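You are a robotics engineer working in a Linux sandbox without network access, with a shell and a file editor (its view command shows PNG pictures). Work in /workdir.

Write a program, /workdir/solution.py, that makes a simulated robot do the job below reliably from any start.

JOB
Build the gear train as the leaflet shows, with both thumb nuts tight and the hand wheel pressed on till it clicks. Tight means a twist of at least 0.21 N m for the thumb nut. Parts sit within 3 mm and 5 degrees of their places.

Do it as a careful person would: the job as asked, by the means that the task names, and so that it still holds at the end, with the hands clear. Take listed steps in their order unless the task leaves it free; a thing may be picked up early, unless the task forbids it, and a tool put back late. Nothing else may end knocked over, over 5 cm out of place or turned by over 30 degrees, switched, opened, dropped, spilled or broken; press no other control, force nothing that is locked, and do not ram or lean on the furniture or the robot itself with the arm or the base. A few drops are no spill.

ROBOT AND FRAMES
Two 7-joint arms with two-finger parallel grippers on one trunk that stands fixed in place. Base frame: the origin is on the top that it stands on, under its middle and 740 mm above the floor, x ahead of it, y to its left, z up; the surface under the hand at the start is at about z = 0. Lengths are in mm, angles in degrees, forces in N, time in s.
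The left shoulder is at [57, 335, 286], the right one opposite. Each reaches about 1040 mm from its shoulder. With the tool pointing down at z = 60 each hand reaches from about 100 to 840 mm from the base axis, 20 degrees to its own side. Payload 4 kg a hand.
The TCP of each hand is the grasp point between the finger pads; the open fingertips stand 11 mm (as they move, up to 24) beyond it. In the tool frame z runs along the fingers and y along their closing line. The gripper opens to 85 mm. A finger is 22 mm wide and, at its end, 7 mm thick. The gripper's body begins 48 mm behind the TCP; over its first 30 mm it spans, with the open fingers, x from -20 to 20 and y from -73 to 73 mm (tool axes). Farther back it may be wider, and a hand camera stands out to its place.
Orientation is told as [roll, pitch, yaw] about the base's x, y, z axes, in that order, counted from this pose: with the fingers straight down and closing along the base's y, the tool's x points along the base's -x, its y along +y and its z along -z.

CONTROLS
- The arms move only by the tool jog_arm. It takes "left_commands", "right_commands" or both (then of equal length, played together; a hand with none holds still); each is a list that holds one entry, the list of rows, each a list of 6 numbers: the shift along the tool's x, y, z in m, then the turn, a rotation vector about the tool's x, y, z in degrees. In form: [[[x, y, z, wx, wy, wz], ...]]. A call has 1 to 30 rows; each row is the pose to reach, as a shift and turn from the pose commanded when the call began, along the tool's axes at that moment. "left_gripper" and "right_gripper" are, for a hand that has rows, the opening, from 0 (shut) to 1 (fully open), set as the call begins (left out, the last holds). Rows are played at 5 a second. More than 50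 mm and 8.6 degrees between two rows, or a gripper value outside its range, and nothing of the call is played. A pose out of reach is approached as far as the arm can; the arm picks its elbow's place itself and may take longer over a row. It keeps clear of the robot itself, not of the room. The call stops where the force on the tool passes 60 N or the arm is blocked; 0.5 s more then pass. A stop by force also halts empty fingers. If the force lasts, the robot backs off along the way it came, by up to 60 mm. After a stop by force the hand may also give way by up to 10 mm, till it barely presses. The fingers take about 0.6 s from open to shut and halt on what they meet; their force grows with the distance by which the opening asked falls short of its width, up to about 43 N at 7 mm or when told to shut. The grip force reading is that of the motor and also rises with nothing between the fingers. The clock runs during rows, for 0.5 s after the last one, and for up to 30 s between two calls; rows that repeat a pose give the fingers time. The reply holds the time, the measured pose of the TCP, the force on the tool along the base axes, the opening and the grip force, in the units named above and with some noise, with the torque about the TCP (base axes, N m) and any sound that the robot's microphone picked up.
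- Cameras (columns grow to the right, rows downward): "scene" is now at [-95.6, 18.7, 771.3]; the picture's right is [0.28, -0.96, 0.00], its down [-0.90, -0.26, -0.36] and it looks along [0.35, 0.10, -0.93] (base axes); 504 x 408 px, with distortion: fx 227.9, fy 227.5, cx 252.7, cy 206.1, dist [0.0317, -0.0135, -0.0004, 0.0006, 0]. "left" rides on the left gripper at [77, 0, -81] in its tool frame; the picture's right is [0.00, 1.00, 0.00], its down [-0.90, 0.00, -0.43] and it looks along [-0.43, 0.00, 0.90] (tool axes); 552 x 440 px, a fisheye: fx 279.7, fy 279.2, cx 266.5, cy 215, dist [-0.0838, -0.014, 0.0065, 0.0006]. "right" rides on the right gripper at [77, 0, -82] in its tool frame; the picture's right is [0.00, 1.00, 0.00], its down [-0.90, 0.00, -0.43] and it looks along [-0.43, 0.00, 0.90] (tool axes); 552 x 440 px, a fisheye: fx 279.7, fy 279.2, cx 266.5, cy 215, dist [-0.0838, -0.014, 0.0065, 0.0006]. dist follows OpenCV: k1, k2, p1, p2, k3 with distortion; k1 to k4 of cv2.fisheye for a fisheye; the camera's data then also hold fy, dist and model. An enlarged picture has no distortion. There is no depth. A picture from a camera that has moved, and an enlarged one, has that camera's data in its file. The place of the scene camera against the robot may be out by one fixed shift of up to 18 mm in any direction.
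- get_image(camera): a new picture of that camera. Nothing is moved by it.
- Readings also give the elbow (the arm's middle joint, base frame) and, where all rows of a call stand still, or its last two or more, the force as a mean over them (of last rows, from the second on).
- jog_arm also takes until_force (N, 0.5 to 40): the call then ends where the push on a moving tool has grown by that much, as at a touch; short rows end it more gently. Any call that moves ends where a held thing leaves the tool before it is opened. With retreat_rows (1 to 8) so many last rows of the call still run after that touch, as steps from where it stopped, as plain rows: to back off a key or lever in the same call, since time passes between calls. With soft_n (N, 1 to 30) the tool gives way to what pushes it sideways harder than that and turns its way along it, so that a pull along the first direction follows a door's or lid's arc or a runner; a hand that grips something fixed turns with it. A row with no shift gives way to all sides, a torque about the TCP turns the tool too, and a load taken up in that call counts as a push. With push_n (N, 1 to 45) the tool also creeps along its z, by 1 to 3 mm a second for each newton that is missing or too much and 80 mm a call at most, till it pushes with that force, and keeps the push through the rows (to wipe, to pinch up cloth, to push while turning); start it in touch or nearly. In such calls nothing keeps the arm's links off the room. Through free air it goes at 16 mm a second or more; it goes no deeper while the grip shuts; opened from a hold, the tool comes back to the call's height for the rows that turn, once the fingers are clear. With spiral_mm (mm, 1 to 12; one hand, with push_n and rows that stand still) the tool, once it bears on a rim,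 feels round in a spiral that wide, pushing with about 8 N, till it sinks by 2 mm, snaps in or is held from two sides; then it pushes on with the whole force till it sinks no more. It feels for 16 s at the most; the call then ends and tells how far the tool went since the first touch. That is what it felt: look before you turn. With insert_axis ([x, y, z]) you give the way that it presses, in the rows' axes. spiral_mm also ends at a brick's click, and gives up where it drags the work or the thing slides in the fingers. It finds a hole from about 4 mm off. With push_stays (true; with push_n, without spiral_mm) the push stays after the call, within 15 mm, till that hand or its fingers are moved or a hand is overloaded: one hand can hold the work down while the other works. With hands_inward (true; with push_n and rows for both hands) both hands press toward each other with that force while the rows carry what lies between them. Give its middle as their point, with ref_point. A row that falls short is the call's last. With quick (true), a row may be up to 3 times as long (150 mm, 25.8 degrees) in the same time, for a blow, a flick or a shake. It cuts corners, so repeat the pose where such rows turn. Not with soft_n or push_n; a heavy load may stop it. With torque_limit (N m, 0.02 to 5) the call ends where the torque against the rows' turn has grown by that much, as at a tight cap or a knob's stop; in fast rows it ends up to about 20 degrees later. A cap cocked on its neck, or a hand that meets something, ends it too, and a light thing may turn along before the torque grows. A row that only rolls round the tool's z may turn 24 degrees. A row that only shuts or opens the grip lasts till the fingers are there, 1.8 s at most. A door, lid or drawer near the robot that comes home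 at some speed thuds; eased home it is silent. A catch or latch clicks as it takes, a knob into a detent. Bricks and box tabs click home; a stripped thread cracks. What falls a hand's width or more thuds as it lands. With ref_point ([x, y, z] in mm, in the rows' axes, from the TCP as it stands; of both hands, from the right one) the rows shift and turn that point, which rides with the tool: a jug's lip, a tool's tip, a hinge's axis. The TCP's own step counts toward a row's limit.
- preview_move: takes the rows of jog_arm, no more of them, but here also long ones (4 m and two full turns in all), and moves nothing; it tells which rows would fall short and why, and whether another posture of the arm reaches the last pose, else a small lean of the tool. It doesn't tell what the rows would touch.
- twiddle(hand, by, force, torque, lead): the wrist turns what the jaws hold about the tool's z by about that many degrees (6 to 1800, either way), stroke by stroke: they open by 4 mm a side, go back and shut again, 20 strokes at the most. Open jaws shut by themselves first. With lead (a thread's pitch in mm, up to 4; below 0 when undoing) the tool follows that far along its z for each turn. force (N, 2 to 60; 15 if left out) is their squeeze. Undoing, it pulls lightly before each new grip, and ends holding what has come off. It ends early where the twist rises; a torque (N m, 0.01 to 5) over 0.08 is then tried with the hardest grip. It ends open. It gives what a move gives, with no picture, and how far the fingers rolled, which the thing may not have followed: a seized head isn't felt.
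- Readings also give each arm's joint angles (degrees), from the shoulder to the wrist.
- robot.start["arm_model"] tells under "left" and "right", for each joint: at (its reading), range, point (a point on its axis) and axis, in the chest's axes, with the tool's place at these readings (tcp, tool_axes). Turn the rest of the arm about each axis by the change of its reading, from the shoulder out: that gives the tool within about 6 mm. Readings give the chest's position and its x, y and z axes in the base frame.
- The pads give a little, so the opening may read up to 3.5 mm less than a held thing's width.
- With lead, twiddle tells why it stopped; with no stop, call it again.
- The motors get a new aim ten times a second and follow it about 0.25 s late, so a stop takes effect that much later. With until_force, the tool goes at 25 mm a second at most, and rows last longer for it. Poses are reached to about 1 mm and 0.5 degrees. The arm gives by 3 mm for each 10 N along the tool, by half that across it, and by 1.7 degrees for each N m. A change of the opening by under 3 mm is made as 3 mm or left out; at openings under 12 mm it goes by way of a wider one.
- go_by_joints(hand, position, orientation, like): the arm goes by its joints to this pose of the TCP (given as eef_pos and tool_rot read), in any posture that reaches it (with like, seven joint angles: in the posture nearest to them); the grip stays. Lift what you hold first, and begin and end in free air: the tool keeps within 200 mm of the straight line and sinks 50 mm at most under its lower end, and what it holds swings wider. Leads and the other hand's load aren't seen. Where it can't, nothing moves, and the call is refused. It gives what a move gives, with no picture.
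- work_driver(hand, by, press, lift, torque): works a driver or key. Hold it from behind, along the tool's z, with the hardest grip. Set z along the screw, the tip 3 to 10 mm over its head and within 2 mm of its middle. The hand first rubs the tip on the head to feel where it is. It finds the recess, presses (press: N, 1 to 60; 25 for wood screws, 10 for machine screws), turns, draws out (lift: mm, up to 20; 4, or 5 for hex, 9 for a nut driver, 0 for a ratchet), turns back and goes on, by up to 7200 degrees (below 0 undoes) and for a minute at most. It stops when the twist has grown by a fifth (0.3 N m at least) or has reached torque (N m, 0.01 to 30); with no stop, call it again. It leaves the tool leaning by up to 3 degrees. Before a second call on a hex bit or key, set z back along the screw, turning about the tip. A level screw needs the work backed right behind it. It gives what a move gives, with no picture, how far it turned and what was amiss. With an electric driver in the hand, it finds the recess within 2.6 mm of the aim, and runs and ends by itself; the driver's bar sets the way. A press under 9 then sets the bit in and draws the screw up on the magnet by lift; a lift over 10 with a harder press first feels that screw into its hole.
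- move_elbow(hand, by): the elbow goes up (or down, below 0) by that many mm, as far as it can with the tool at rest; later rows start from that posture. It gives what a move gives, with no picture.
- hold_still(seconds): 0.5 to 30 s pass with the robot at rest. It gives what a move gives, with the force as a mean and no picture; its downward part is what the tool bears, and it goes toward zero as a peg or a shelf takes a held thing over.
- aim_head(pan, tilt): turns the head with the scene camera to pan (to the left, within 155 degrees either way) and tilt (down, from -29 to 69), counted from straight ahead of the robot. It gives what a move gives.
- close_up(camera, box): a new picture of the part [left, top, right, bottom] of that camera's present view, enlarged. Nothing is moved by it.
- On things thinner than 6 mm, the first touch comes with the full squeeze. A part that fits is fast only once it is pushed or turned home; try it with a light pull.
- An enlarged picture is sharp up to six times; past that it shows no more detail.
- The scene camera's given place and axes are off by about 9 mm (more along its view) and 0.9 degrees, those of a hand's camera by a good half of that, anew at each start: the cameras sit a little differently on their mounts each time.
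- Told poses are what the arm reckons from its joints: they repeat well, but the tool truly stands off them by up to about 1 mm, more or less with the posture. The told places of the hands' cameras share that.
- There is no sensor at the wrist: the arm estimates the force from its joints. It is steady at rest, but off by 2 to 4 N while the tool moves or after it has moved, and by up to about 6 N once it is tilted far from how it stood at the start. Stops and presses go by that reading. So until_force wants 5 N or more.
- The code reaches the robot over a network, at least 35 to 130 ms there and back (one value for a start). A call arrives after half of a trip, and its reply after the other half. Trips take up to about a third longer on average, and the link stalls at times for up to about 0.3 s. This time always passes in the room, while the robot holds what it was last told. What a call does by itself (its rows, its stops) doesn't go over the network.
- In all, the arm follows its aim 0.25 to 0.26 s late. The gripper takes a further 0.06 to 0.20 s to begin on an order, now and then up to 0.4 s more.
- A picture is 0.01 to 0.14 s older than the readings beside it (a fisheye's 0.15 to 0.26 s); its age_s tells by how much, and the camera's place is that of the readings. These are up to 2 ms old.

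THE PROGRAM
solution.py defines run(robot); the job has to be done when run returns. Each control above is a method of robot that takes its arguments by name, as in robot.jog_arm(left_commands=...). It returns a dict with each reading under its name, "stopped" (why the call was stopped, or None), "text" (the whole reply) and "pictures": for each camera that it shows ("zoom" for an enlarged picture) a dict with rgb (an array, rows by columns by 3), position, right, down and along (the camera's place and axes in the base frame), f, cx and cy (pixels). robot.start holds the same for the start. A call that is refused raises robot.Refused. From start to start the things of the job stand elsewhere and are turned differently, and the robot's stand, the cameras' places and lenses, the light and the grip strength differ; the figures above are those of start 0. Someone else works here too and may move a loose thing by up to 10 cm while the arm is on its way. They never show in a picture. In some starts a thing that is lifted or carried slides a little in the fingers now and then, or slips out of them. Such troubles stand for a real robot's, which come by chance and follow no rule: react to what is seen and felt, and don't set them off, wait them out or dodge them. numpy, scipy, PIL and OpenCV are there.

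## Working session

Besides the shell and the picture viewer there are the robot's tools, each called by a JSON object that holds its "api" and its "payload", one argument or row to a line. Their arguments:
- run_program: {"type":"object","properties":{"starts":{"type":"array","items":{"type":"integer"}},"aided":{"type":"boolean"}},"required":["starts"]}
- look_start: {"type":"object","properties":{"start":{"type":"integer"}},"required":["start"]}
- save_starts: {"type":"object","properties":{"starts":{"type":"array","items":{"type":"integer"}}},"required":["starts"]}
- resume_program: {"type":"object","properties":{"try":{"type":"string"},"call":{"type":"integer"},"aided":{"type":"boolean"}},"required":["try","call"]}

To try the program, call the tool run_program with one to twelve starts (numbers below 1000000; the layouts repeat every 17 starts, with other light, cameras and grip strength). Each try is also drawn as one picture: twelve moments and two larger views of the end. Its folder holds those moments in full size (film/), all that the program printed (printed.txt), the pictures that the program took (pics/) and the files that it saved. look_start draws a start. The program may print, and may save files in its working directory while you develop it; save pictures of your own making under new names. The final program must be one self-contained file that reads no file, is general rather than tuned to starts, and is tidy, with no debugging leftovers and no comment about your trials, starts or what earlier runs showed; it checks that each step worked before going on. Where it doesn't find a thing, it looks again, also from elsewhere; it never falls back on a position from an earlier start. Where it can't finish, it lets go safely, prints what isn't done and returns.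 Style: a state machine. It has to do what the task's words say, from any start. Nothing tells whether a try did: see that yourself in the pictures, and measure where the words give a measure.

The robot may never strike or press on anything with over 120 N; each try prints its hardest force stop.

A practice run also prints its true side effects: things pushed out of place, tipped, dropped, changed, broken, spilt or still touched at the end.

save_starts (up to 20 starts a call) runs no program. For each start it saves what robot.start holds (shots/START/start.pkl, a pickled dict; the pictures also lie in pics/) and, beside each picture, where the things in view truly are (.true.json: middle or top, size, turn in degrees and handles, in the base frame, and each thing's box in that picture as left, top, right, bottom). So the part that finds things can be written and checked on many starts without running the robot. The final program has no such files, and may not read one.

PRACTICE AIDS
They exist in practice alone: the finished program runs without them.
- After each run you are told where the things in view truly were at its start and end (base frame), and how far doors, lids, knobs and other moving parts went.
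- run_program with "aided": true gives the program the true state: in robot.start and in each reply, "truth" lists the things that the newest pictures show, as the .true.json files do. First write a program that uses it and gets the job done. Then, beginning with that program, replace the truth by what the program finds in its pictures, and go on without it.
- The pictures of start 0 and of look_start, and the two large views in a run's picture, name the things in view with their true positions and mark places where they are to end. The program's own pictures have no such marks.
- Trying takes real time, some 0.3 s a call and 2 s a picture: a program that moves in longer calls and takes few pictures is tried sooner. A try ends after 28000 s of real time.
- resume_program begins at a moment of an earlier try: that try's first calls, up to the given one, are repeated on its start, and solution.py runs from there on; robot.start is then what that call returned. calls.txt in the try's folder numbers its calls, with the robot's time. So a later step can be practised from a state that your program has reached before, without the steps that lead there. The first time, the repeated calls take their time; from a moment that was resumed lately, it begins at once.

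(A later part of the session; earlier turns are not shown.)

```bash
cd /workdir; cat src/70_task.py
```

```text
# ---------------------------------------------------------------------------- the job

STATES_PER_STEP = 120       # after so many states without a finished step, it gives up
HEAD_PANS = (0, 35, -35)
SIDES = (-90, 0, 90, 135, 45, -45, -135)    # from which a hand looks at a part
LOOKOUTS = grid((-70, 130, 330, 530), range(-500, 501, 200))
MESH_TURNS = (12, -12, 6, -6, 18, 0, -15, 9, -3, 15, -9, 3)
SPIRALS = (3, 5, 8)
SNUG_TORQUE, FIRM_TORQUE = 0.3, 0.42     # N m
PRESS_FORCE = 45.0


class Builder:
    """The state machine: each state is a method that returns the next one."""

    def __init__(self, robot):
        self.link = Link(robot)
        self.arms = [Arm(self.link, side) for side in ("left", "right")]
        self.bench = Bench(self.arms)
        self.eyes = Eyes(self.link, self.bench)
        self.planner = Planner(self.bench)
        self.pans = itertools.cycle(HEAD_PANS)
        self.steps = list(STEPS)
        self.plan = None
        self.grip = None        # while a part is held
        self.begin_step()

    def begin_step(self):
        self.patience = STATES_PER_STEP
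        self.part = None        # the one being worked on, as it last stood
        self.wary = False       # after a setback, a part may lie in any way
        self.at_pin = False     # from lowering the part onto its pin till the look at it there
        self.tightened = False
        self.link.sounds.clear()
        self.planner.tried.clear()
        self.looks = self.look_elsewhere()

    @property
    def step(self):
        return self.steps[0]

    @property
    def arm(self):
        return self.plan.arm

    def run(self):
        state = self.survey
        while state and self.steps and self.patience > 0:
            self.patience -= 1
            try:
                state = state()
            except Setback as setback:
                print(f"{self.step.kind.name}: {setback}")
                self.patience -= 5
                state = self.recover
        self.finish()

    # ------------------------------------------------------------------ getting to know the bench

    def survey(self):
        for arm in self.arms:
            arm.rise(PARK_HEIGHT)
        for arm in self.arms:
            if not arm.parked:
                arm.follow(arm.swing(arm.pose, arm.rest), opening=FULL_OPENING)
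                arm.park()
        self.eyes.survey(next(self.pans))
        return self.calibrate

    def calibrate(self):
        bench = self.bench
        for arm in self.arms:
            stops = bench.visit(arm, to_base(bench.plate, (0, 20, 0)), (-120, -60, 0, 60, 120))
            self.eyes.calibrate(arm, [self.eyes.hand_sight(arm, to_base(bench.plate, ROUND_PLATE))
                                      for _ in stops])
        bench.give_way_to(None)
        self.eyes.anchor(np.mean([arm.plate for arm in self.arms], 0))
        bench.measured = True
        return self.take_stock

    def take_stock(self):
        self.bench.give_way_to(None)
        self.eyes.look_round()
        return self.find

    def candidates(self):
        return [part for part in self.bench.parts if part.kind is self.step.kind]

    def find(self):
        if not self.candidates():
            return self.search
        pin = to_base(self.bench.plate, (self.step.station, 0, 0))
        part = self.part = min(self.candidates(),
                               key=lambda part: distance(part.foot, pin) + 1000 * part.fallen)
        trusted = part.checked or self.bench.rests_plainly(part) and not self.wary
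        return self.choose_grasp if trusted else self.examine

    def search(self):
        for _ in self.looks:
            if self.candidates():
                return self.find
        print(f"{self.step.kind.name}: it is nowhere to be seen")
        return None

    def look_elsewhere(self):
        """Looks from where the hand is, from the head, then from all over; yields after each."""
        bench, eyes = self.bench, self.eyes
        last = [] if self.part is None else [self.part.foot * (1, 1, 0)]
        for arm, point in itertools.product(self.arms, last):
            if not arm.parked:
                yield eyes.update([eyes.hand_sight(arm, disc(point, 170))])
        bench.give_way_to(None)
        yield eyes.look_round()
        likely = last + sorted(eyes.blind_spots(), key=lambda point: distance(point, bench.plate))
        others = sorted(LOOKOUTS, key=lambda point: distance(point, [*last, bench.plate][0]))
        for point in filter(bench.holds, likely + others):
            arm = bench.handiest(point)[0]
            for _ in itertools.islice(bench.visit(arm, point, (0, 70, -70), (180.0,)), 2):
                yield eyes.update([eyes.hand_sight(arm, disc(point, 190))])

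    def examine(self):
        """Finds from several sides how the part lies."""
        part, bench = self.part, self.bench
        round_it = np.concatenate([part.points, disc(part.middle, 75)])
        self.eyes.examine(part, (
            self.eyes.hand_sight(arm, round_it) for arm in bench.handiest(part.foot)
            for _ in bench.visit(arm, part.middle, SIDES, (TRAVEL_HEIGHT,))))
        return self.find

    # ------------------------------------------------------------------ fetching a part

    def choose_grasp(self):
        self.plan = self.planner.plan(self.part, self.step)
        return self.approach

    def grasp_pose(self):
        return self.plan.hold.pose(self.arm, self.part)

    def approach(self):
        """Comes down in two stages and looks at each, since things may be moved meanwhile."""
        hold = self.plan.hold
        self.planner.tried.append(self.grasp_pose())
        self.bench.travel(self.arm, at_height(self.grasp_pose(), TRAVEL_HEIGHT),
                          opening=hold.opening)
        if not self.still_there(110):
            return self.find
        self.arm.follow([at_height(self.grasp_pose(), TRAVEL_HEIGHT - 5)])
        self.descend(max(self.part.points[:, 2].max() + 12, 48) + finger_reach(hold.width))
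        if not self.still_there(75):
            self.arm.rise(TRAVEL_HEIGHT)
            return self.find
        return self.grasp

    def still_there(self, radius):
        """Looks at the part and round it; tells whether the chosen grasp still suits."""
        before, hold = self.part, self.plan.hold
        round_it = np.concatenate([before.points, disc(before.foot, radius)])
        self.eyes.update([self.eyes.hand_sight(self.arm, round_it)])
        same = [part for part in self.candidates() if distance(part.middle, before.middle) < 25
                and abs(part.tilt - before.tilt) < 12]
        if not same:
            return False
        self.part = min(same, key=lambda part: distance(part.middle, before.middle))
        blocks = self.planner.obstacles(self.part, hold.width, hold.room)
        return room_at(self.arm, self.grasp_pose(), hold.opening, blocks) > -1

    def descend(self, z):
        if self.arm.lower(z):
            raise Setback("the fingers met something on the way down")

    def grasp(self):
        arm, part, pose = self.arm, self.part, self.grasp_pose()
        self.bench.parts.remove(part)
        arm.settle(at_height(pose, arm.position[2]))
        self.descend(pose[2])
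        arm.set_opening(0)
        if not -4 < arm.opening - self.plan.hold.width < 5:
            raise Setback(f"the fingers closed to {arm.opening} mm")
        self.grip = Grip(arm, part, self.plan.hold, arm.pose)
        self.looks = self.look_elsewhere()
        if self.plan.spot is None and distance(arm.position, self.on_pin(0)) < 4:
            return self.seat
        arm.follow([self.grip.lifted(arm.pose)], step=20)
        self.check_grip()
        return self.carry

    def holding(self):
        return self.grip is not None and self.arm.squeezing

    def check_grip(self):
        if not self.holding():
            raise Setback("it has slipped out of the fingers")
        if not -5 < self.arm.opening - self.plan.hold.width < 6:
            raise Setback("it has turned in the fingers")

    def on_pin(self, z):
        pin = to_base(self.arm.plate, (self.step.station, 0, z))
        return self.grip.pose_for(pin, self.plan.goal_heading)

    def goal(self):
        if self.plan.spot is None:
            return self.on_pin(self.step.entry + 7)
        return self.grip.standing(self.plan.spot, self.plan.goal_heading)

    def carry(self):
        self.bench.travel(self.arm, self.grip.lifted(self.goal()), self.grip.body, step=28)
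        self.check_grip()
        return self.align if self.plan.spot is None else self.set_down

    def set_down(self):
        arm, pose = self.arm, self.goal()
        self.planner.tried.append(pose)
        arm.follow([self.grip.lifted(pose)])
        arm.lower(pose[2] - 2)
        if arm.position[2] > pose[2] + 18 or not self.holding():
            raise Setback("it did not reach the table")
        self.part = self.grip.part_at(arm.pose)
        self.part.foot[2] -= self.part.bottom
        self.bench.parts.append(self.part)
        self.let_go()
        return self.find

    def let_go(self):
        self.arm.set_opening(self.plan.hold.width + FINGER_ROOM - 2)
        self.grip = None
        self.arm.rise(TRAVEL_HEIGHT)

    # ------------------------------------------------------------------ fitting it

    def align(self):
        self.arm.settle(self.goal())
        return self.seat

    def gap(self):
        """How far the held part still has to go down."""
        return self.grip.part_at(self.arm.pose).foot[2] - self.step.let_go

    def seat(self):
        """Lowers the part down its pin, feeling for the pin and for the gaps between teeth."""
        arm, step = self.arm, self.step
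        self.at_pin = True
        turns, spirals = list(MESH_TURNS if step.meshes else ()), list(SPIRALS)
        while self.gap() > 3 and spirals:
            arm.lower(self.on_pin(step.let_go - 2)[2])
            self.check_grip()
            if 3 < self.gap() < TOOTH_HEIGHT + 6 and turns:
                clear = arm.pose + (0, 0, 3, 0, 0)
                arm.follow([clear, np.r_[clear[:3], self.on_pin(0)[3] + turns.pop(0), clear[4]]])
            elif self.gap() > 3:
                arm.jog([STILL] * 5, push_n=10, spiral_mm=spirals.pop(0))
        if self.gap() > step.entry - step.let_go - 2.5:
            raise Setback("it does not go onto its pin")
        if step.kind is NUT:
            return self.tighten
        self.let_go()
        return self.press if step.kind is WHEEL else self.inspect

    def tighten(self):
        """Turns the nut down, from a fresh grip if the hand is not right over the stud."""
        arm, step = self.arm, self.step
        nut = Part(NUT, to_base(arm.plate, (step.station, 0, step.let_go)))
        pose = Hold.usual(nut, self.plan.goal_heading).pose(arm, nut)
        self.grip = None
        if np.linalg.norm(arm.position - pose[:3]) > 2.5:
            arm.set_opening(NUT.width + FINGER_ROOM)
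            arm.settle(pose)
        snug = any(arm.twist(1800, SNUG_TORQUE) for _ in range(5))
        self.tightened = snug and (arm.twist(90, FIRM_TORQUE) or arm.twist(720, SNUG_TORQUE))
        self.let_go()
        return self.inspect

    def clicked(self):
        return any("snap" in sound or "click" in sound for sound in self.link.sounds)

    def press(self):
        """Pushes on the wheel with the shut fingertips till it clicks."""
        arm, step = self.arm, self.step
        top = step.seat + WHEEL.height + finger_reach(0)
        arm.set_opening(0)
        arm.settle(arm.wound(to_base(arm.plate, (step.station, 0, top + 12)), arm.pose[3]))
        arm.lower(top - 3)
        arm.jog([STILL] * 15, push_n=PRESS_FORCE)
        if not self.clicked():
            arm.jog([[0.0, 0.0, 0.001 * row, 0.0, 0.0, 0.0] for row in (1, 2, 3, 3, 3)])
        arm.jog([[0.0, 0.0, -0.008 * row, 0.0, 0.0, 0.0] for row in (1, 2, 3, 3)])
        arm.rise(TRAVEL_HEIGHT + 10)
        arm.set_opening(WHEEL.width + FINGER_ROOM)
        return self.inspect

    def inspect(self):
        step = self.step
        self.at_pin = False
        part = self.eyes.part_on_pin(self.arm, step)
        if part is None:
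            raise Setback("it is not on its pin")
        fastened = {NUT: self.tightened, WHEEL: self.clicked()}.get(step.kind, True)
        if abs(part.foot[2] - step.seat) > 5 or not fastened:
            self.bench.parts.append(part)
            raise Setback("it is not home")
        part.foot[2] = step.seat
        self.bench.mounted.append(part)
        self.steps.pop(0)
        self.begin_step()
        return self.find

    # ------------------------------------------------------------------ when things go wrong

    def recover(self):
        self.wary = True
        self.looks = self.look_elsewhere()
        if self.holding():
            return self.put_aside
        self.grip = None
        for arm in self.arms:
            if not arm.parked:
                if arm.squeezing:
                    arm.set_opening(arm.opening + TIGHT_ROOM + 3)
                arm.rise(TRAVEL_HEIGHT)
        if self.at_pin:
            return self.inspect
        return self.take_stock if self.bench.measured else self.survey

    def put_aside(self):
        """Finds a free spot for the held part, so that it can be taken afresh."""
        arm, grip, part = self.arm, self.grip, self.part
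        self.at_pin = False
        arm.rise(grip.lifted(arm.pose)[2])
        spots = self.planner.free_spots(part, self.step)[:24:3] + [part.foot * (1, 1, 0)]
        for spot, pose in self.planner.releases(grip, spots):
            if self.bench.way_to(arm, grip.lifted(pose), grip.body):
                self.plan = replace(self.plan, goal_heading=pose[3], spot=spot)
                return self.carry
        return None

    def finish(self):
        try:
            if self.holding():
                self.arm.lower(self.grip.lifted(self.arm.pose, -2)[2])
                self.let_go()
            if self.bench.plate is not None:
                self.bench.give_way_to(None)
        except Setback as setback:
            print(f"While clearing the hands: {setback}")
        if self.steps:
            print("Not done:", ", ".join(step.kind.name for step in self.steps))


def run(robot):
    Builder(robot).run()
```

```bash
cd /workdir; cat src/10_model.py src/30_arm.py
```

```text
"""Builds the gear train of the leaflet with a two-armed robot, as a state machine.

Lengths are in mm, angles in degrees and forces in N, all in the robot's base frame.
A hand pose is (x, y, z, heading, lean): the heading points to the hand's camera side,
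and the lean tips the fingers toward that side. A placement is (x, y, z, yaw).
"""
import copy
import functools
import itertools
import math
import re
from dataclasses import dataclass, field, replace

import cv2
import numpy as np
from scipy.ndimage import map_coordinates
from scipy.spatial.transform import Rotation

# ---------------------------------------------------------------------------- the kit


@dataclass(frozen=True)
class Kind:
    name: str
    colours: tuple
    profile: tuple      # (radius, bottom, top) of each round section, from the foot up
    width: float        # across the place where it is held
    grip: float         # height of the fingertips over its foot while it is held
    safe_tilt: float    # from which it surely settles back on its foot
    falls: tuple = ()   # the tilts at which it may come to rest on a level top

    @property
    def height(self):
        return max(top for _, _, top in self.profile)

    @property
    def radius(self):
        return max(radius for radius, _, _ in self.profile)

    @property
    def centre(self):
        """The height of its centre of mass."""
        radii, bottoms, tops = np.transpose(self.profile)
        return np.average((bottoms + tops) / 2, weights=radii ** 2 * (tops - bottoms))


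RED = Kind("red gear", ("red",), ((23, 0, 8), (7.5, 8, 40)),
           width=15, grip=14, safe_tilt=40, falls=(90, 121))
YELLOW = Kind("yellow gear", ("yellow",), ((12, 0, 10), (23, 10, 18), (7.5, 18, 40)),
              width=15, grip=22, safe_tilt=40, falls=(40, 90, 131))
GREEN = Kind("green gear", ("green",), ((12, 0, 10), (23, 10, 18), (7.5, 18, 30)),
             width=15, grip=21.5, safe_tilt=55, falls=(40, 90, 151, 180))
SPACER = Kind("short spacer", ("grey", "white"), ((7.5, 0, 10),),
              width=15, grip=1.8, safe_tilt=20, falls=(90,))
PINION = Kind("blue pinion", ("blue",), ((7.5, 0, 40), (11.5, 20, 28), (5.8, 40, 64)),
              width=12, grip=42, safe_tilt=7, falls=(73, 103))
PILLAR = Kind("long pillar", ("black", "murky"), ((9, 0, 43),),
              width=18, grip=15, safe_tilt=9, falls=(90,))
BRIDGE = Kind("bearing bridge", ("white",), ((13, 0, 6),),
              width=26, grip=-3, safe_tilt=5)
NUT = Kind("thumb nut", ("orange",), ((9, 0, 5), (13, 5, 15)),
           width=28, grip=2.5, safe_tilt=20, falls=(45, 90, 180))
WHEEL = Kind("hand wheel", ("purple",), ((9, 0, 12), (16.5, 12, 22)),
             width=35, grip=6, safe_tilt=15, falls=(55, 90, 180))
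TEETH_OUT = 1.12            # teeth and lobes stand so far out, relative to the profiles


@dataclass(frozen=True)
class Step:
    kind: Kind
    station: float      # along the row of pins
    seat: float         # height of the part's foot once it is home
    entry: float        # height of its foot where it meets its pin
    let_go: float       # height of its foot at which the hand is done lowering it
    meshes: bool = False


STEPS = (
    Step(RED, -54, 12, 63, 12),
    Step(YELLOW, -18, 12, 63, 12, meshes=True),
    Step(SPACER, 18, 12, 63, 33),
    Step(GREEN, 18, 22, 63, 22, meshes=True),
    Step(PINION, 54, 12, 46, 12, meshes=True),
    Step(PILLAR, -98, 10, 73, 10),
    Step(PILLAR, 98, 10, 73, 10),
    Step(BRIDGE, 0, 53, 76, 53),
    Step(NUT, -98, 59, 73, 66),
    Step(NUT, 98, 59, 73, 66),
    Step(WHEEL, 54, 66, 76, 67),
)

PLATE_HALF = (127.5, 46.0)
PLATE_TOP = 10.0
PINS = ((-98, 73), (-54, 63), (-18, 63), (18, 63), (54, 46), (98, 73))     # station and top
PIN_RADIUS = 4.0
BRIDGE_HALF = (112.0, 13.0)
BRIDGE_RING = 54.0
STAND_OFFSET = 85.0         # from the row of pins to the bridge on its stand
STAND_HALF = (72.0, 16.0)
STAND_POST = 46.0
STAND_TOP = 16.0
RACK_OFFSET = (220.0, 28.0, 0.0)    # of the small plate with pegs
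RACK_HALF = (71.0, 17.0)
RACK_TOP = 6.0
RACK_PEGS = (-48.0, 0.0, 48.0)
LEAFLET_HALF_WIDTH = 211.0
LEAFLET_DEPTH = 190.0
LEAFLET_RIDGE = (150.0, 260.0)  # behind and above the middle of its front edge
TOOTH_HEIGHT = 10.0
THREAD_LEAD = 1.25

# ---------------------------------------------------------------------------- geometry

TOOL_DOWN = np.diag([-1.0, 1.0, -1.0])
UP = np.array([0.0, 0.0, 1.0])
BALL = np.array([way / np.linalg.norm(way) for way in itertools.product((-1, 0, 1), repeat=3)
                 if any(way)])


class Setback(Exception):
    """An action did not go as planned."""


def cheapest(options, cost):
    """The options whose cost is not endless, the cheapest first."""
    costs = [cost(option) for option in options]
    return [options[i] for i in np.argsort(costs, kind="stable") if costs[i] < math.inf]


def wrap(angle):
    return (angle + 180.0) % 360.0 - 180.0


def direction(angle):
    return np.array([math.cos(math.radians(angle)), math.sin(math.radians(angle)), 0.0])


def bearing(vector):
    vector = np.asarray(vector)
    return np.degrees(np.arctan2(vector[..., 1], vector[..., 0]))


def distance(a, b):
    """Distance as seen from above."""
    return math.hypot(a[0] - b[0], a[1] - b[1])


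def to_base(placement, points):
    """Points given in a placed thing's own frame, in the base frame."""
    axes = np.array([direction(placement[3]), direction(placement[3] + 90), UP])
    return np.asarray(points, float) @ axes + placement[:3]


def to_local(placement, points):
    axes = np.array([direction(placement[3]), direction(placement[3] + 90), UP])
    return (np.asarray(points, float) - placement[:3]) @ axes.T


def attitude(poses):
    """The tool's axes (as columns) at one pose or at many."""
    poses = np.asarray(poses, float)
    angles = np.stack([poses[..., 4], poses[..., 3] + 180.0], -1)
    return Rotation.from_euler("yz", angles, degrees=True).as_matrix() @ TOOL_DOWN


def at_height(pose, z):
    return np.array([pose[0], pose[1], z, *pose[3:]])


def subdivide(waypoints, step, turn):
    """Poses along the waypoints, without the first, at most so far apart."""
    poses = []
    for a, b in zip(waypoints, waypoints[1:]):
        change = b - a
        count = max(1, math.ceil(np.linalg.norm(change[:3]) / step),
                    math.ceil(np.linalg.norm(change[3:]) / turn))
        poses += [a + change * (i + 1) / count for i in range(count)]
    return np.array(poses)


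def disc(centre, radius, count=24):
    angles = np.linspace(0, 2 * np.pi, count, endpoint=False)
    return np.asarray(centre, float) + radius * np.c_[np.cos(angles), np.sin(angles), 0 * angles]


def cylinder(centre, radius, bottom, top):
    return np.concatenate([disc((*centre[:2], z), radius) for z in (bottom, top)])


def grid(xs, ys, z=0.0):
    return np.array([(x, y, z) for x in xs for y in ys], float)


def rectangle(half, z, count=2):
    """Points round a level rectangle, so many on each side."""
    corners = np.array([(1, 1), (-1, 1), (-1, -1), (1, -1), (1, 1)]) * half
    sides = [np.linspace(a, b, count - 1, endpoint=False) for a, b in zip(corners, corners[1:])]
    return np.c_[np.concatenate(sides), np.full(4 * (count - 1), z)]


def slab(half, bottom, top, count=2):
    return np.concatenate([rectangle(half, z, count) for z in (bottom, top)])


@functools.cache
def shape(kind):
    """The convex pieces of a part, each as points in the part's own frame."""
    if kind is BRIDGE:
        return [slab(BRIDGE_HALF, 0, kind.height, 7)]
    return [cylinder((0, 0), *section) for section in kind.profile]


@dataclass(eq=False)
class Part:
    kind: Kind
    foot: np.ndarray    # the middle of its underside
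    yaw: float = 0.0    # the way that it tilts; of the bridge, the way to its ring
    tilt: float = 0.0
    quality: float = 1.0    # how well it matched the picture that showed it
    checked: bool = False   # whether a look from several sides has told how it lies

    def place(self, points):
        turn = Rotation.from_euler("yz", [self.tilt, self.yaw], degrees=True)
        return np.asarray(points, float) @ turn.as_matrix().T + self.foot

    @property
    def solids(self):
        return [self.place(solid) for solid in shape(self.kind)]

    @property
    def points(self):
        return np.concatenate(self.solids)

    @property
    def middle(self):
        return self.place((0, 0, self.kind.centre))

    @property
    def bottom(self):
        return self.points[:, 2].min()

    @property
    def fallen(self):
        return abs(self.tilt) > 12

    @property
    def toppled(self):
        return self.fallen and self.kind is not BRIDGE

    @property
    def directed(self):
        """Whether its yaw matters."""
        return self.fallen and self.tilt < 168 or self.kind is BRIDGE

    def moved(self, shift, yaw=0.0, tilt=0.0):
        """The part as it lies after a shift and a turn about its middle."""
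        turned = replace(self, yaw=self.yaw + yaw, tilt=self.tilt + tilt)
        return replace(turned, foot=self.foot + shift + self.middle - turned.middle)


# ---------------------------------------------------------------------------- the arms

FULL_OPENING = 85.0
PAD_HALF_WIDTH = 11.0
TRAVEL_HEIGHT = 128.0       # of the TCP, with the empty fingers over everything but the leaflet
PARK_HEIGHT = 320.0
WRIST_TURN_LIMIT = 150.0
WRIST_RANGE = (258.0, 720.0)  # from the shoulder to the wrist's centre
EASY_REACH = 470.0
UPPER_ARM, FOREARM = 421.0, 314.0
RESTING_JOINTS = [-80.0, 8.0, 0.0, 92.0, 0.0, 80.0, 0.0]
TOUCH_FORCE = 9.0
STILL = [0.0] * 6


def finger_reach(opening):
    """How far the fingertips stand beyond the TCP."""
    return math.sqrt(57.15 ** 2 - (opening / 2 - 6) ** 2) - 33.15


def hand_spheres(opening):
    """Spheres (x, y, z, radius) in the tool frame that cover the hand and the wrist."""
    tip, pad = finger_reach(opening), opening / 2
    finger = [(x, pad + 3.5, tip - 4, 4) for x in (-8, -3, 3, 8)]
    finger += [(x, pad + 7, tip - rise, 7.5) for x in (-5, 5) for rise in (13, 22, 31)]
    finger += [(x, pad + 12 + (42 - pad) * k, tip - 42 - 24 * k, 11 + 6 * k)
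               for x in (-6, 6) for k in (0, 0.33, 0.67, 1)]
    finger += [(0, 54, -72, 23), (0, 22, -72, 27), (60, 22, -152, 31)]
    middle = [(0, 0, -112, 42), (-42, 0, -100, 26), (50, 0, -105, 25), (84, 0, -99, 27)]
    middle += [(0, 0, -rise, 50) for rise in range(150, 311, 40)]
    return np.array(finger + [(x, -y, z, r) for x, y, z, r in finger] + middle, float)


class Link:
    """Calls the robot and keeps its newest readings."""

    def __init__(self, robot):
        self.robot = robot
        self.readings = robot.start
        self.sounds = []

    def __call__(self, control, **arguments):
        try:
            reply = getattr(self.robot, control)(**arguments)
        except self.robot.Refused as refusal:
            raise Setback(f"{control} was refused: {refusal}") from refusal
        if "left_eef_pos" in reply:
            self.readings = reply
        self.sounds += re.findall(r"heard: (.*)", reply["text"])
        return reply


class Arm:
    def __init__(self, link, side):
        self.link, self.side = link, side
        self.sign = 1.0 if side == "left" else -1.0
        start = link.robot.start
        model = start["arm_model"][side]
        joints = np.array(model["point"])
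        self.shoulder = np.array([*joints[0, :2], joints[1, 2]]) + start["chest position"]
        self.hand_length = np.linalg.norm(model["tcp"] - joints[5])
        self.mount = np.zeros(6)    # the camera's shift and turn from where it is told to be
        self.plate = None           # the plate's placement as this arm sees it
        self.rest = np.array([*(self.shoulder + 370 * direction(80 * self.sign))[:2],
                              PARK_HEIGHT, 80 * self.sign, 0.0])
        self.parked = False
        self.camera = start["pictures"][side]
        self.camera_pose = self.axes.T @ np.array(
            [self.camera["position"] - self.position]
            + [self.camera[axis] for axis in ("right", "down", "along")]).T

    def reading(self, name):
        return self.link.readings[f"{self.side}_{name}"]

    @property
    def position(self):
        return np.array(self.reading("eef_pos"), float)

    @property
    def axes(self):
        turn = Rotation.from_euler("xyz", self.reading("tool_rot"), degrees=True)
        return turn.as_matrix() @ TOOL_DOWN

    @property
    def opening(self):
        return self.reading("gripper_width")

    @property
    def squeezing(self):
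        """Whether the fingers press on something between them."""
        return self.opening > 4 and self.reading("grasp_force") > 5

    @property
    def pose(self):
        """The present pose, with its heading wound as the wrist's last joint is."""
        position, axes = self.position, self.axes
        heading = bearing(axes[:, 1]) + 90.0
        lean = math.degrees(math.asin(axes[:, 2] @ direction(heading)))
        wound = self.azimuth(position) - self.sign * self.reading("joint angles")[6]
        return np.array([*position, wound + wrap(heading - wound), lean])

    @property
    def solids(self):
        """The links and the hand, as convex solids."""
        wrist = self.position - self.hand_length * self.axes[:, 2]
        joints = (self.shoulder * (1, 1, 0), self.shoulder, self.reading("elbow"), wrist,
                  self.position)
        return [np.concatenate([end + radius * BALL for end in ends])
                for radius, *ends in zip((50, 65, 55, 75), joints, joints[1:])]

    def azimuth(self, points):
        return bearing(np.asarray(points)[..., :2] - self.shoulder[:2])

    def wound(self, point, heading, lean=0.0):
        """A pose whose heading is wound so that the wrist's last joint allows it."""
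        azimuth = self.azimuth(point)
        return np.array([*point[:3], azimuth + wrap(heading - azimuth), lean])

    def wrist_turn(self, poses):
        return np.abs(np.asarray(poses)[..., 3] - self.azimuth(poses))

    def in_range(self, poses, spare=0.0):
        """A quick test of reach; the robot's own preview has the last word.

        The upper arm must never stand upright, since the shoulder may flip over there.
        """
        poses = np.atleast_2d(poses)
        wrists = poses[:, :3] - self.hand_length * attitude(poses)[:, :, 2] - self.shoulder
        spans = np.linalg.norm(wrists, axis=1)
        return np.min([spans - WRIST_RANGE[0], WRIST_RANGE[1] - spans,
                       np.linalg.norm(wrists[:, :2], axis=1) - 150,
                       np.linalg.norm(wrists - UPPER_ARM * UP, axis=1) - FOREARM - 20]) > spare

    def swing(self, start, end):
        """Waypoints from one pose to another, on an arc round the shoulder."""
        first, last = ([distance(pose, self.shoulder), self.azimuth(pose), *pose[2:]]
                       for pose in (start, end))
        arc = np.linspace(first, last, 2 + int(abs(last[1] - first[1]) / 25))[1:]
        return [np.array([*(self.shoulder + reach * direction(azimuth))[:2], *rest])
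                for reach, azimuth, *rest in arc]

    def rows(self, poses):
        axes = self.axes
        shifts = (poses[:, :3] - self.position) @ axes / 1000.0
        turns = Rotation.from_matrix(axes.T @ attitude(poses)).as_rotvec(degrees=True)
        for before, turn in zip(turns, turns[1:]):      # keep on turning past half a turn
            whole = 360.0 * turn / (np.linalg.norm(turn) + 1e-9)
            turn += whole * round((before - turn) @ whole / 360.0 ** 2)
        return np.hstack([shifts, turns]).tolist()

    def reaches(self, waypoints):
        poses = subdivide([self.pose, *waypoints], 1000.0, 40.0)
        poses = poses[::-math.ceil(len(poses) / 30)][::-1]
        reply = self.link("preview_move", **{f"{self.side}_commands": [self.rows(poses)]})
        return "fall short" not in reply["text"]

    def jog(self, rows, opening=None, **options):
        options[f"{self.side}_commands"] = [rows]
        if opening is not None:
            options[f"{self.side}_gripper"] = min(1.0, opening / FULL_OPENING)
        self.parked = False
        return self.link("jog_arm", **options)

    def follow(self, waypoints, step=36.0, opening=None):
        """Moves through free air, and makes sure of having arrived."""
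        poses = subdivide([self.pose, *waypoints], step, 7.5)
        for batch in np.array_split(poses, math.ceil(len(poses) / 20)):
            if not (self.arrives(batch, opening) or self.arrives(batch[-1:], opening)):
                raise Setback(f"the {self.side} arm fell short")

    def arrives(self, poses, opening):
        rows = self.rows(poses)
        stopped = self.jog(rows + rows[-1:], opening)["stopped"]
        if stopped:
            raise Setback(f"the {self.side} arm was {stopped.split(';')[0]}")
        return np.linalg.norm(self.position - poses[-1, :3]) < 5

    def settle(self, pose):
        """Moves to a pose nearby and trims what the arm misses it by."""
        self.follow([pose])
        for _ in range(2):
            error = pose - self.pose
            if math.hypot(*error[:2]) > 0.6 or abs(error[3]) > 0.3:
                self.follow([self.pose + 0.6 * error])

    def rise(self, z):
        if self.position[2] < z - 1:
            self.follow([at_height(self.pose, z)])

    def lower(self, z, force=TOUCH_FORCE):
        """Goes straight down to a height; tells whether a touch ended that."""
        down = self.axes.T @ UP * (z - self.position[2])
        count = min(29, max(1, math.ceil(np.linalg.norm(down) / 4)))
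        rows = [[*(down * (i + 1) / count / 1000.0), 0.0, 0.0, 0.0] for i in range(count)]
        return bool(self.jog(rows + rows[-1:], until_force=force)["stopped"])

    def raise_elbow(self):
        """Undoes the sideways drift of the elbow that long moves bring."""
        _, lift, twist = self.reading("joint angles")[:3]
        if abs(twist) > 35 and lift > 5:
            self.link("move_elbow", hand=self.side, by=300)

    def park(self):
        """At the resting place there is room to set a flipped shoulder right."""
        if self.reading("joint angles")[1] < 0:
            self.link("go_by_joints", hand=self.side, position=self.reading("eef_pos"),
                      orientation=self.reading("tool_rot"), like=RESTING_JOINTS)
        self.raise_elbow()
        self.parked = True

    def twist(self, by, torque):
        """Turns a nut down; tells whether the torque was reached."""
        stopped = self.link("twiddle", hand=self.side, by=by, force=15, torque=torque,
                            lead=THREAD_LEAD)["stopped"]
        if stopped and "rose to the torque" not in stopped:
            raise Setback(f"the turning stopped: {stopped}")
        return bool(stopped)

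    def set_opening(self, opening):
        self.jog([STILL] * 4, opening)

    def picture(self, points):
        """An enlarged picture of the points from the hand's camera."""
        self.link("hold_still", seconds=0.5)
        offset, right, down, along = (self.axes @ self.camera_pose).T
        whole = dict(self.camera, position=self.position + offset, right=right, down=down,
                     along=along)
        return enlarge(self.link, self.side, View(whole, self.mount), points, 0.8)
```

```bash
cd /workdir; cat src/40_room.py src/50_plan.py
```

```text
# ---------------------------------------------------------------------------- the bench

TRUNK_RADIUS = 52.0
ARM_BASE_RADIUS = 52.0
BRACKET = slab((80, 22), 70, 150) - (25, 0, 0)     # on the trunk, for the head's pole
FLATS = (((0, 0, 0), PLATE_HALF, PLATE_TOP), ((0, STAND_OFFSET, 0), STAND_HALF, RACK_TOP),
         (RACK_OFFSET, RACK_HALF, RACK_TOP))


def block(centre, top, radius=0.0, half=(0.0, 0.0), yaw=0.0):
    """An upright prism over a rectangle that is grown by a radius."""
    return [centre[0], centre[1], yaw, half[0], half[1], radius, top]


def part_blocks(part, margin):
    if not part.directed:
        return [block(part.foot, part.foot[2] + top + margin, radius * TEETH_OUT + margin)
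                for radius, _, top in part.kind.profile]
    blocks = []
    for solid in part.solids:
        centre = solid.mean(0)
        half = np.abs(to_local(np.array([*centre, part.yaw]), solid)).max(0)
        blocks.append(block(centre, centre[2] + half[2] + margin, margin, half, part.yaw))
    return blocks


def beyond(first, second):
    """The distance from a corner's region, given the distances beyond its two sides."""
    outside = np.hypot(np.maximum(first, 0), np.maximum(second, 0))
    return outside + np.minimum(np.maximum(first, second), 0)


def clearances(blocks, points):
    """How far each point is from the nearest block; below 0 inside it."""
    x, y, yaw, half_x, half_y, radius, top = np.asarray(blocks, float).T
    cos, sin = np.cos(np.radians(yaw)), np.sin(np.radians(yaw))
    dx, dy = points[..., 0, None] - x, points[..., 1, None] - y
    beside = beyond(np.abs(dx * cos + dy * sin) - half_x, np.abs(dy * cos - dx * sin) - half_y)
    return beyond(beside - radius, points[..., 2, None] - top).min(-1)


def clearance(blocks, body, poses):
    """How near a body of spheres in the tool frame comes to the blocks at these poses."""
    poses = np.atleast_2d(poses)
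    centres = np.einsum("pij,sj->psi", attitude(poses), body[:, :3]) + poses[:, None, :3]
    return (clearances(blocks, centres) - body[:, 3]).min()


@dataclass
class Bench:
    """Where things stand, as last seen."""

    arms: list
    plate: np.ndarray = None
    leaflet: np.ndarray = None      # the middle of its front edge; its own y runs backward
    parts: list = field(default_factory=list)   # the loose ones
    mounted: list = field(default_factory=list)
    tiles: list = field(default_factory=list)   # the head's last sights of the table
    measured: bool = False      # whether the hands' cameras have made these places exact

    def wanted(self):
        """The kinds of the parts that are still to be mounted, the widest first."""
        kinds = dict.fromkeys(step.kind for step in STEPS[len(self.mounted):])
        return sorted(kinds, key=lambda kind: -kind.radius)

    def holds(self, point):
        """Whether a point lies in the work area, which ends at the leaflet."""
        return (distance(point, self.plate) < 600 and point[0] > -130
                and to_local(self.leaflet, point)[1] < 110)

    def floor(self, point):
        """The height of the flat thing under a point."""
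        local = to_local(self.plate, point)
        for middle, half, top in FLATS:
            if np.all(np.abs(local - middle)[:2] < half):
                return top
        return 0.0

    def rests_plainly(self, part):
        """Whether a part is where one picture is enough to tell how it lies."""
        if part.kind is BRIDGE:
            return distance(part.foot, to_base(self.plate, (0, STAND_OFFSET, 0))) < 15
        return not part.fallen and part.foot[2] < RACK_TOP + 1

    def is_table(self, point):
        """Whether the head has seen bare table all round a point."""
        points = np.concatenate([disc(point, radius) for radius in (8, 18, 28)])
        return any(tile.sample(tile.likeness(("wood",)), tile.project(points)).min() > 0
                   for tile in self.tiles)

    def pins(self):
        return [to_base(self.plate, cylinder((station, 0), PIN_RADIUS, PLATE_TOP, top))
                for station, top in PINS]

    def fixtures(self):
        """The plate, the stand and the rack with its pegs, as convex solids."""
        solids = [slab(half, 0, top) + middle for middle, half, top in FLATS]
        solids += [slab((6, STAND_HALF[1]), 0, STAND_TOP + 6) + (s, STAND_OFFSET, 0)
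                   for s in (-STAND_POST, STAND_POST)]
        solids += [cylinder((s, 0), 4, 0, 20) + RACK_OFFSET for s in RACK_PEGS]
        return [to_base(self.plate, solid) for solid in solids]

    def scenery(self):
        """The leaflet and the robot's feet, as convex solids."""
        tent = np.concatenate([LEAFLET_FACE, LEAFLET_FACE * (1, 0, 0) + (0, LEAFLET_DEPTH, 0)])
        return [to_base(self.leaflet, tent), cylinder((0, 0), TRUNK_RADIUS - 5, 0, 60), BRACKET,
                *(cylinder(arm.shoulder, ARM_BASE_RADIUS - 5, 0, 150) for arm in self.arms)]

    def fixture_blocks(self, margin):
        pieces = [(middle, top, 0, half) for middle, half, top in FLATS]
        pieces += [((station, 0, 0), top, PIN_RADIUS, (0, 0)) for station, top in PINS]
        pieces += [((s, STAND_OFFSET, 0), STAND_TOP + 6, 1, (6, STAND_HALF[1]))
                   for s in (-STAND_POST, STAND_POST)]
        pieces += [(np.add(RACK_OFFSET, (s, 0, 0)), 22, PIN_RADIUS, (0, 0)) for s in RACK_PEGS]
        return [block(to_base(self.plate, middle), top, radius + margin, half, self.plate[3])
                for middle, top, radius, half in pieces]

    def standing_blocks(self):
        """The robot's own feet, the leaflet as a stair, and whatever lies behind the leaflet."""
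        blocks = [block((0, 0), 1000, TRUNK_RADIUS)]
        blocks += [block(arm.shoulder, arm.shoulder[2], ARM_BASE_RADIUS) for arm in self.arms]
        if self.leaflet is not None:
            back, top = LEAFLET_RIDGE
            margin = 10 if self.measured else 30
            for share in np.linspace(0, 1, 14, endpoint=False):
                half = (LEAFLET_HALF_WIDTH, (LEAFLET_DEPTH - share * back) / 2)
                centre = to_base(self.leaflet, (0, LEAFLET_DEPTH - half[1], 0))
                blocks.append(block(centre, top * (share + 1 / 14) + 12, margin, half,
                                    self.leaflet[3]))
            behind = to_base(self.leaflet, (0, LEAFLET_DEPTH + 500, 0))
            blocks.append(block(behind, top, 0, (1000, 500), self.leaflet[3]))
        return blocks

    def blocks(self, without=None, tight=False):
        """All that is in the way; tight blocks leave only the margin of the hand's spheres."""
        others = [part for part in self.parts + self.mounted if part is not without]
        return (self.standing_blocks() + self.fixture_blocks(-0.5 if tight else 1.5)
                + [piece for part in others for piece in part_blocks(part, -0.5 if tight else 3)])

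    def give_way_to(self, arm):
        for other in self.arms:
            if other is not arm and not other.parked:
                other.rise(TRAVEL_HEIGHT)
                self.travel(other, other.rest, opening=FULL_OPENING)
                other.park()

    def routes(self, arm, start, end, body, without=None):
        """Ways between two poses that keep the body clear, in one swing or by one corner."""
        blocks = self.blocks(without)
        least = min(4.0, clearance(blocks, body, [start, end]) - 0.5)
        spots = [start[:2], end[:2]]
        spots += [(arm.shoulder + reach * direction(arm.sign * angle))[:2]
                  for reach in range(270, 661, 65) for angle in range(-90, 91, 12)]
        corners = [arm.wound((*spot, high[2]), like[3], like[4])
                   for spot in spots for like in (end, start)
                   for high in sorted((start, end), key=lambda pose: -pose[2])]
        corners.sort(key=lambda c: round(distance(start, c) + distance(c, end) - c[2] / 4))
        direct = [arm.swing(start, end)] if abs(start[2] - end[2]) < 80 else []
        cornered = (arm.swing(start, corner) + arm.swing(corner, end) for corner in corners
                    if arm.wrist_turn(corner) < WRIST_TURN_LIMIT)
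        for way in itertools.chain(direct, cornered):
            poses = subdivide([start, *way], 15.0, 8.0)
            if arm.in_range(poses, spare=-6) and clearance(blocks, body, poses) >= least:
                yield way

    def way_to(self, arm, end, body=None, opening=None):
        arm.raise_elbow()
        if body is None:
            body = np.vstack([hand_spheres(width) for width in (arm.opening, opening or 0)])
        ways = itertools.islice(self.routes(arm, arm.pose, end, body), 12)
        return next(filter(arm.reaches, ways), None)

    def travel(self, arm, end, body=None, step=36.0, opening=None):
        way = self.way_to(arm, end, body, opening)
        if not way:
            raise Setback(f"no clear way for the {arm.side} arm")
        arm.follow(way, step, opening)

    def handiest(self, point):
        return cheapest(self.arms, lambda arm: abs(distance(arm.shoulder, point) - EASY_REACH))

    def visit(self, arm, point, turns, heights=(TRAVEL_HEIGHT, 180.0)):
        """Takes the open hand to places from which its camera sees a point; yields at each."""
        for turn, z in zip(turns, itertools.cycle(heights)):
            heading = arm.azimuth(point) + turn
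            offset = (point - 35 * direction(heading) - arm.shoulder) * (1, 1, 0)
            reach = np.clip(np.linalg.norm(offset), 275, 680)
            place = arm.shoulder + reach * direction(bearing(offset))
            pose = arm.wound((*place[:2], z), heading)
            if (distance(pose, point) > 260 or arm.wrist_turn(pose) > WRIST_TURN_LIMIT
                    or clearance(self.blocks(), hand_spheres(FULL_OPENING), pose) < 15):
                continue
            self.give_way_to(arm)
            way = self.way_to(arm, pose, opening=FULL_OPENING)
            if way:
                arm.follow(way, opening=FULL_OPENING)
                yield pose


# ---------------------------------------------------------------------------- planning

FINGER_ROOM = 16.0          # how much wider than a part the fingers open
TIGHT_ROOM = 7.0            # the same, where the part lies close to something
FINGER_GAP = 1.8            # between the fingertips and what a part stands on
CARRY_HEIGHT = 98.0         # of a carried part's lowest point
UPRIGHT_LEANS = (0, 10, -10, 20, -20, 30, -30, 38, -38)
LEAN_RANGE = (-44.0, 60.0)  # beyond it the camera or the wrist comes too near the table


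def across(radius):
    """The opening of fingers that hold a round section, which may have teeth."""
    return 2 * TEETH_OUT * radius - 1


@dataclass(frozen=True)
class Hold:
    """Where and how the fingers take a part."""

    heading: float
    lean: float
    level: float        # along the part's axis, from its foot
    width: float
    room: float = FINGER_ROOM
    aside: float = 0.0  # off that axis, toward the heading
    rise: float = 0.0

    @classmethod
    def usual(cls, part, heading, lean=0.0, room=FINGER_ROOM):
        """An upright part is held by its hub, a toppled one where it is widest."""
        if not part.toppled:
            return cls(heading, lean, part.kind.grip, part.kind.width, room)
        radius, bottom, top = max(part.kind.profile)
        return cls(heading, lean, (bottom + top) / 2, across(radius), room)

    @property
    def opening(self):
        return self.width + self.room

    def turn(self, part):
        """From the hand's heading to the part's yaw, in whole quarter turns."""
        if part.directed:
            return 90 * round(wrap(part.yaw - self.heading) / 90)
        return 180 if self.lean > 0 else 0

    def upright_lean(self, part):
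        """The lean at which the hand has the part as nearly upright as it can."""
        return float(np.clip(self.lean + direction(self.turn(part))[0] * part.tilt, *LEAN_RANGE))

    def rights(self, part):
        """Whether that stands the part up, or at least lays it from its head on its side."""
        tilt_left = abs(part.tilt) - abs(self.upright_lean(part) - self.lean)
        return tilt_left < (90 if part.tilt > 150 else part.kind.safe_tilt)

    def pose(self, arm, part):
        heading = part.yaw - self.turn(part) if part.directed else self.heading
        axes = attitude((0, 0, 0, heading, self.lean))
        dip = PAD_HALF_WIDTH * axes[2, 0]   # of the pads' low corner under their middle
        tips = part.place(self.aside * direction(heading - part.yaw) + self.level * UP)
        if part.toppled:
            tips += 7.0 * axes[:, 2]
        else:
            tips += abs(dip) * UP + 0.9 * dip * direction(heading)
        floor = 0.0 if part.kind is BRIDGE else part.bottom
        tips[2] = max(tips[2], floor + FINGER_GAP + abs(dip)) + self.rise
        return arm.wound(tips - finger_reach(self.width) * axes[:, 2], heading, self.lean)


class Grip:
    """How a part sits in a hand that took it at a pose, and at what lean it is put down."""

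    def __init__(self, arm, part, hold, pose):
        self.arm, self.part, self.hold, self.start = arm, part, hold, pose
        self.turn = hold.turn(part)
        self.sense, endwise, _ = direction(self.turn).round()
        self.foot = (part.foot - pose[:3]) @ attitude(pose) * (1, abs(endwise), 1)
        self.lean = pose[4] + hold.rights(part) * (hold.upright_lean(part) - hold.lean)

    def tilt_at(self, lean):
        return self.part.tilt - self.sense * (lean - self.start[4])

    def part_at(self, pose):
        return Part(self.part.kind, pose[:3] + attitude(pose) @ self.foot, pose[3] + self.turn,
                    self.tilt_at(pose[4]))

    def pose_for(self, foot, heading):
        position = foot - attitude((0, 0, 0, heading, self.lean)) @ self.foot
        return self.arm.wound(position, heading, self.lean)

    def lifted(self, pose, bottom=CARRY_HEIGHT):
        return at_height(pose, pose[2] + bottom - self.part_at(pose).bottom)

    def standing(self, spot, heading):
        """The lowest pose over a spot that the part and the fingers allow."""
        pose = self.pose_for(spot, heading)
        pose[:2] += (spot - self.part_at(pose).middle)[:2]
        pose, axes = self.lifted(pose, spot[2]), attitude(pose)
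        corner = finger_reach(self.hold.width) * axes[2, 2] - PAD_HALF_WIDTH * abs(axes[2, 0])
        return at_height(pose, max(pose[2], FINGER_GAP - corner))

    @property
    def body(self):
        held = self.part_at(self.start).points[::2]
        held = (held - self.start[:3]) @ attitude(self.start)
        return np.vstack([hand_spheres(self.hold.width), np.c_[held, np.full(len(held), 2.0)]])


@dataclass
class Plan:
    arm: Arm
    hold: Hold
    goal_heading: float
    spot: np.ndarray = None     # where the part is set down on its way; None: on its pin


def room_at(arm, pose, opening, blocks):
    """The room that the open hand has on its way down to a pose; below 0 if it has none."""
    way = subdivide([at_height(pose, TRAVEL_HEIGHT + 20), pose], 20.0, 8.0)
    if arm.wrist_turn(pose) > WRIST_TURN_LIMIT or not arm.in_range(way):
        return -math.inf
    body = hand_spheres(opening)
    if clearance([block((0, 0), 0, 1e4)], body[body[:, 3] > 12], pose) < 2:
        return -math.inf
    return clearance(blocks, body, way)


class Planner:
    """Chooses the arm and the hold, and a free spot where no hold leads straight to the pin."""

    def __init__(self, bench):
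        self.bench = bench
        self.tried = []     # poses that this step has used: a second attempt prefers others

    def cost(self, arm, pose, opening, blocks):
        """How strained, cramped or stale a pose is; endless where the hand has no room."""
        room = room_at(arm, pose, opening, blocks)
        repeats = sum(np.all(np.abs(pose - old) < (6, 6, 4, 25, 7)) for old in self.tried)
        return arm.wrist_turn(pose) / 15 - min(room, 14.0) + 10 * repeats if room > 0 else math.inf

    def headings(self, part):
        if part.directed:
            return [part.yaw, part.yaw + 180]
        return self.bench.plate[3] + np.arange(0, 360, 15)

    def usual_holds(self, part, leans, room=FINGER_ROOM):
        return [Hold.usual(part, heading, lean, room)
                for lean in leans for heading in self.headings(part)]

    def odd_holds(self, part):
        """Holds that get a part out of a tight place: off its middle, higher up, end to end."""
        kind = part.kind
        plain = [hold for room in (FINGER_ROOM, TIGHT_ROOM)
                 for hold in self.usual_holds(part, (0, 18, -18, 36, -36), room)]
        if not part.toppled:
            asides = range(-90, 91, 15) if kind is BRIDGE else (-6, -3, 0, 3, 6)
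            return [replace(hold, aside=aside, rise=rise) for hold in plain for aside in asides
                    for rise in (0, 5) if hold.room == TIGHT_ROOM]
        holds = [replace(hold, level=level, width=across(radius), rise=rise)
                 for hold in plain for radius, bottom, top in kind.profile
                 for level in np.linspace(bottom - 3, top + 3, 5) for rise in (0, 3)]
        if abs(abs(part.tilt) - 90) < 15:
            holds += [replace(hold, heading=hold.heading + 90, level=kind.height / 2,
                              width=kind.height, aside=aside, rise=rise)
                      for hold in plain for aside in range(-8, 9, 2) for rise in (0, 6)]
        return holds

    def righting_holds(self, part):
        leans = np.linspace(*LEAN_RANGE, 27) if part.fallen else UPRIGHT_LEANS
        return [hold for hold in self.usual_holds(part, leans) if hold.rights(part)]

    def obstacles(self, part, width, room):
        """What is in the way of the fingers, with the wider sections of a toppled part."""
        own = [piece for piece, (radius, _, _) in zip(part_blocks(part, 1), part.kind.profile)
               if part.toppled and across(radius) > width]
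        return np.array(self.bench.blocks(part, tight=room < FINGER_ROOM) + own)

    def grips(self, arm, part, holds):
        """Those of the holds that the hand has room for, the easiest first."""
        obstacles, usual = functools.cache(self.obstacles), Hold.usual(part, 0)

        def cost(grip):
            hold = grip.hold
            oddness = (abs(hold.level - usual.level) + abs(hold.aside)) / 5 + hold.rise / 2
            leaning = max(abs(hold.lean), abs(grip.lean)) / (4 if part.fallen else 1)
            return (self.cost(arm, grip.start, hold.opening, obstacles(part, hold.width, hold.room))
                    + oddness + leaning + abs(grip.tilt_at(grip.lean)) - hold.room)

        return cheapest([Grip(arm, part, hold, hold.pose(arm, part)) for hold in holds], cost)

    def seat_poses(self, arm, step):
        """The clear poses for holding a part on its pin, with the fingers across the row."""
        seated = Part(step.kind, to_base(arm.plate, (step.station, 0, step.let_go)), arm.plate[3])
        poses = [Hold.usual(seated, seated.yaw + turn).pose(arm, seated) for turn in (0, 180)]
        opening, blocks = step.kind.width + FINGER_ROOM, self.bench.standing_blocks()
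        return cheapest(poses, lambda pose: self.cost(arm, pose, opening, blocks))

    def free_spots(self, part, step):
        """Places for a part from which some arm can take it straight to its pin."""
        bench = self.bench
        blocks = bench.blocks(without=part)
        placers = [arm for arm in bench.arms if self.seat_poses(arm, step)]
        posts = [(0, 0)] + [arm.shoulder for arm in bench.arms]

        def cost(spot):
            there = Part(part.kind, spot, bench.plate[3])
            room = clearances(blocks, there.points).min()
            handy = any(arm.in_range(Hold.usual(there, 0).pose(arm, there), spare=35)
                        for arm in placers)
            aside = min(distance(spot, post) for post in posts)
            if room < 22 or not handy or aside < 165 or not bench.is_table(spot):
                return math.inf
            repeats = sum(distance(spot, old) < 50 for old in self.tried)
            return (distance(spot, part.foot) / 10 + distance(spot, bench.plate) / 20
                    + 10 * repeats - min(room, 50))

        spots = to_base(bench.plate, grid(range(-330, 331, 30), range(-240, 121, 30)))
        return cheapest(spots, cost)

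    def can_right(self, part, blocks):
        return any(room_at(arm, hold.pose(arm, part), hold.opening, blocks) > 8
                   for hold in self.righting_holds(part) for arm in self.bench.arms)

    def releases(self, grip, spots):
        """The spots where the hand can set the part down, each with its pose there.

        A part that stays toppled is laid so that it can be stood up next.
        """
        blocks, opening = self.bench.blocks(without=grip.part), grip.hold.width + FINGER_ROOM
        turns = [-grip.turn] if grip.part.kind is BRIDGE else range(0, 360, 20)
        for spot in spots:
            poses = [grip.standing(spot, self.bench.plate[3] + turn) for turn in turns]
            for pose in cheapest(poses, lambda pose: self.cost(grip.arm, pose, opening, blocks)):
                if grip.hold.rights(grip.part) or self.can_right(grip.part_at(pose), blocks):
                    yield spot, pose
                    break

    def way_to_grasp(self, grip):
        arm, grasp = grip.arm, grip.start
        self.bench.give_way_to(arm)
        arm.raise_elbow()
        hover = at_height(grasp, max(TRAVEL_HEIGHT, grip.lifted(grasp)[2]))
        ways = self.bench.routes(arm, arm.pose, hover, hand_spheres(grip.hold.opening))
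        return next((way for way in itertools.islice(ways, 2) if arm.reaches([*way, grasp])), None)

    def leads_on(self, grip, there, goal):
        """Whether the arm, having gone that way to the grasp, can carry the part to the goal."""
        lifted = grip.lifted(grip.start)
        carries = self.bench.routes(grip.arm, lifted, grip.lifted(goal), grip.body, grip.part)
        return any(grip.arm.reaches([*there, lifted, *carry, goal])
                   for carry in itertools.islice(carries, 2))

    def straight_to_pin(self, arm, part, step, holds):
        goals = [] if part.fallen else self.seat_poses(arm, step)
        for grip in self.grips(arm, part, holds)[:6] if goals else []:
            there = self.way_to_grasp(grip)
            for goal in goals if there else []:
                reversed_bridge = abs(wrap(grip.part_at(goal).yaw - arm.plate[3])) > 90
                if part.kind is BRIDGE and reversed_bridge:
                    continue
                if self.leads_on(grip, there, goal):
                    return Plan(arm, grip.hold, goal[3])
        return None

    def by_way_of_spot(self, arm, part, step, holds):
        attitudes = {}
        for grip in self.grips(arm, part, holds):
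            attitudes.setdefault((grip.hold.heading, grip.hold.lean), grip)
        spots = self.free_spots(part, step)[:40] if attitudes else []
        for grip in itertools.islice(attitudes.values(), 30):
            there = self.way_to_grasp(grip)
            for spot, goal in itertools.islice(self.releases(grip, spots if there else []), 0, 9, 3):
                if self.leads_on(grip, there, goal):
                    return Plan(arm, grip.hold, goal[3], spot)
        return None

    def plan(self, part, step):
        pin = to_base(self.bench.plate, (step.station, 0, 0))

        def strain(arm):
            reaches = [distance(point, arm.shoulder) for point in (part.foot, pin)]
            return max(abs(reach - EASY_REACH) for reach in reaches) + 40 * arm.parked

        ways = ((self.straight_to_pin, self.usual_holds(part, (0,))),
                (self.straight_to_pin, self.usual_holds(part, (0,), TIGHT_ROOM)),
                (self.by_way_of_spot, self.righting_holds(part)),
                (self.by_way_of_spot, self.odd_holds(part)))
        for (way, holds), arm in itertools.product(ways, cheapest(self.bench.arms, strain)):
            plan = way(arm, part, step, holds)
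            if plan:
                return plan
        raise Setback(f"no arm can take the {part.kind.name}")
```

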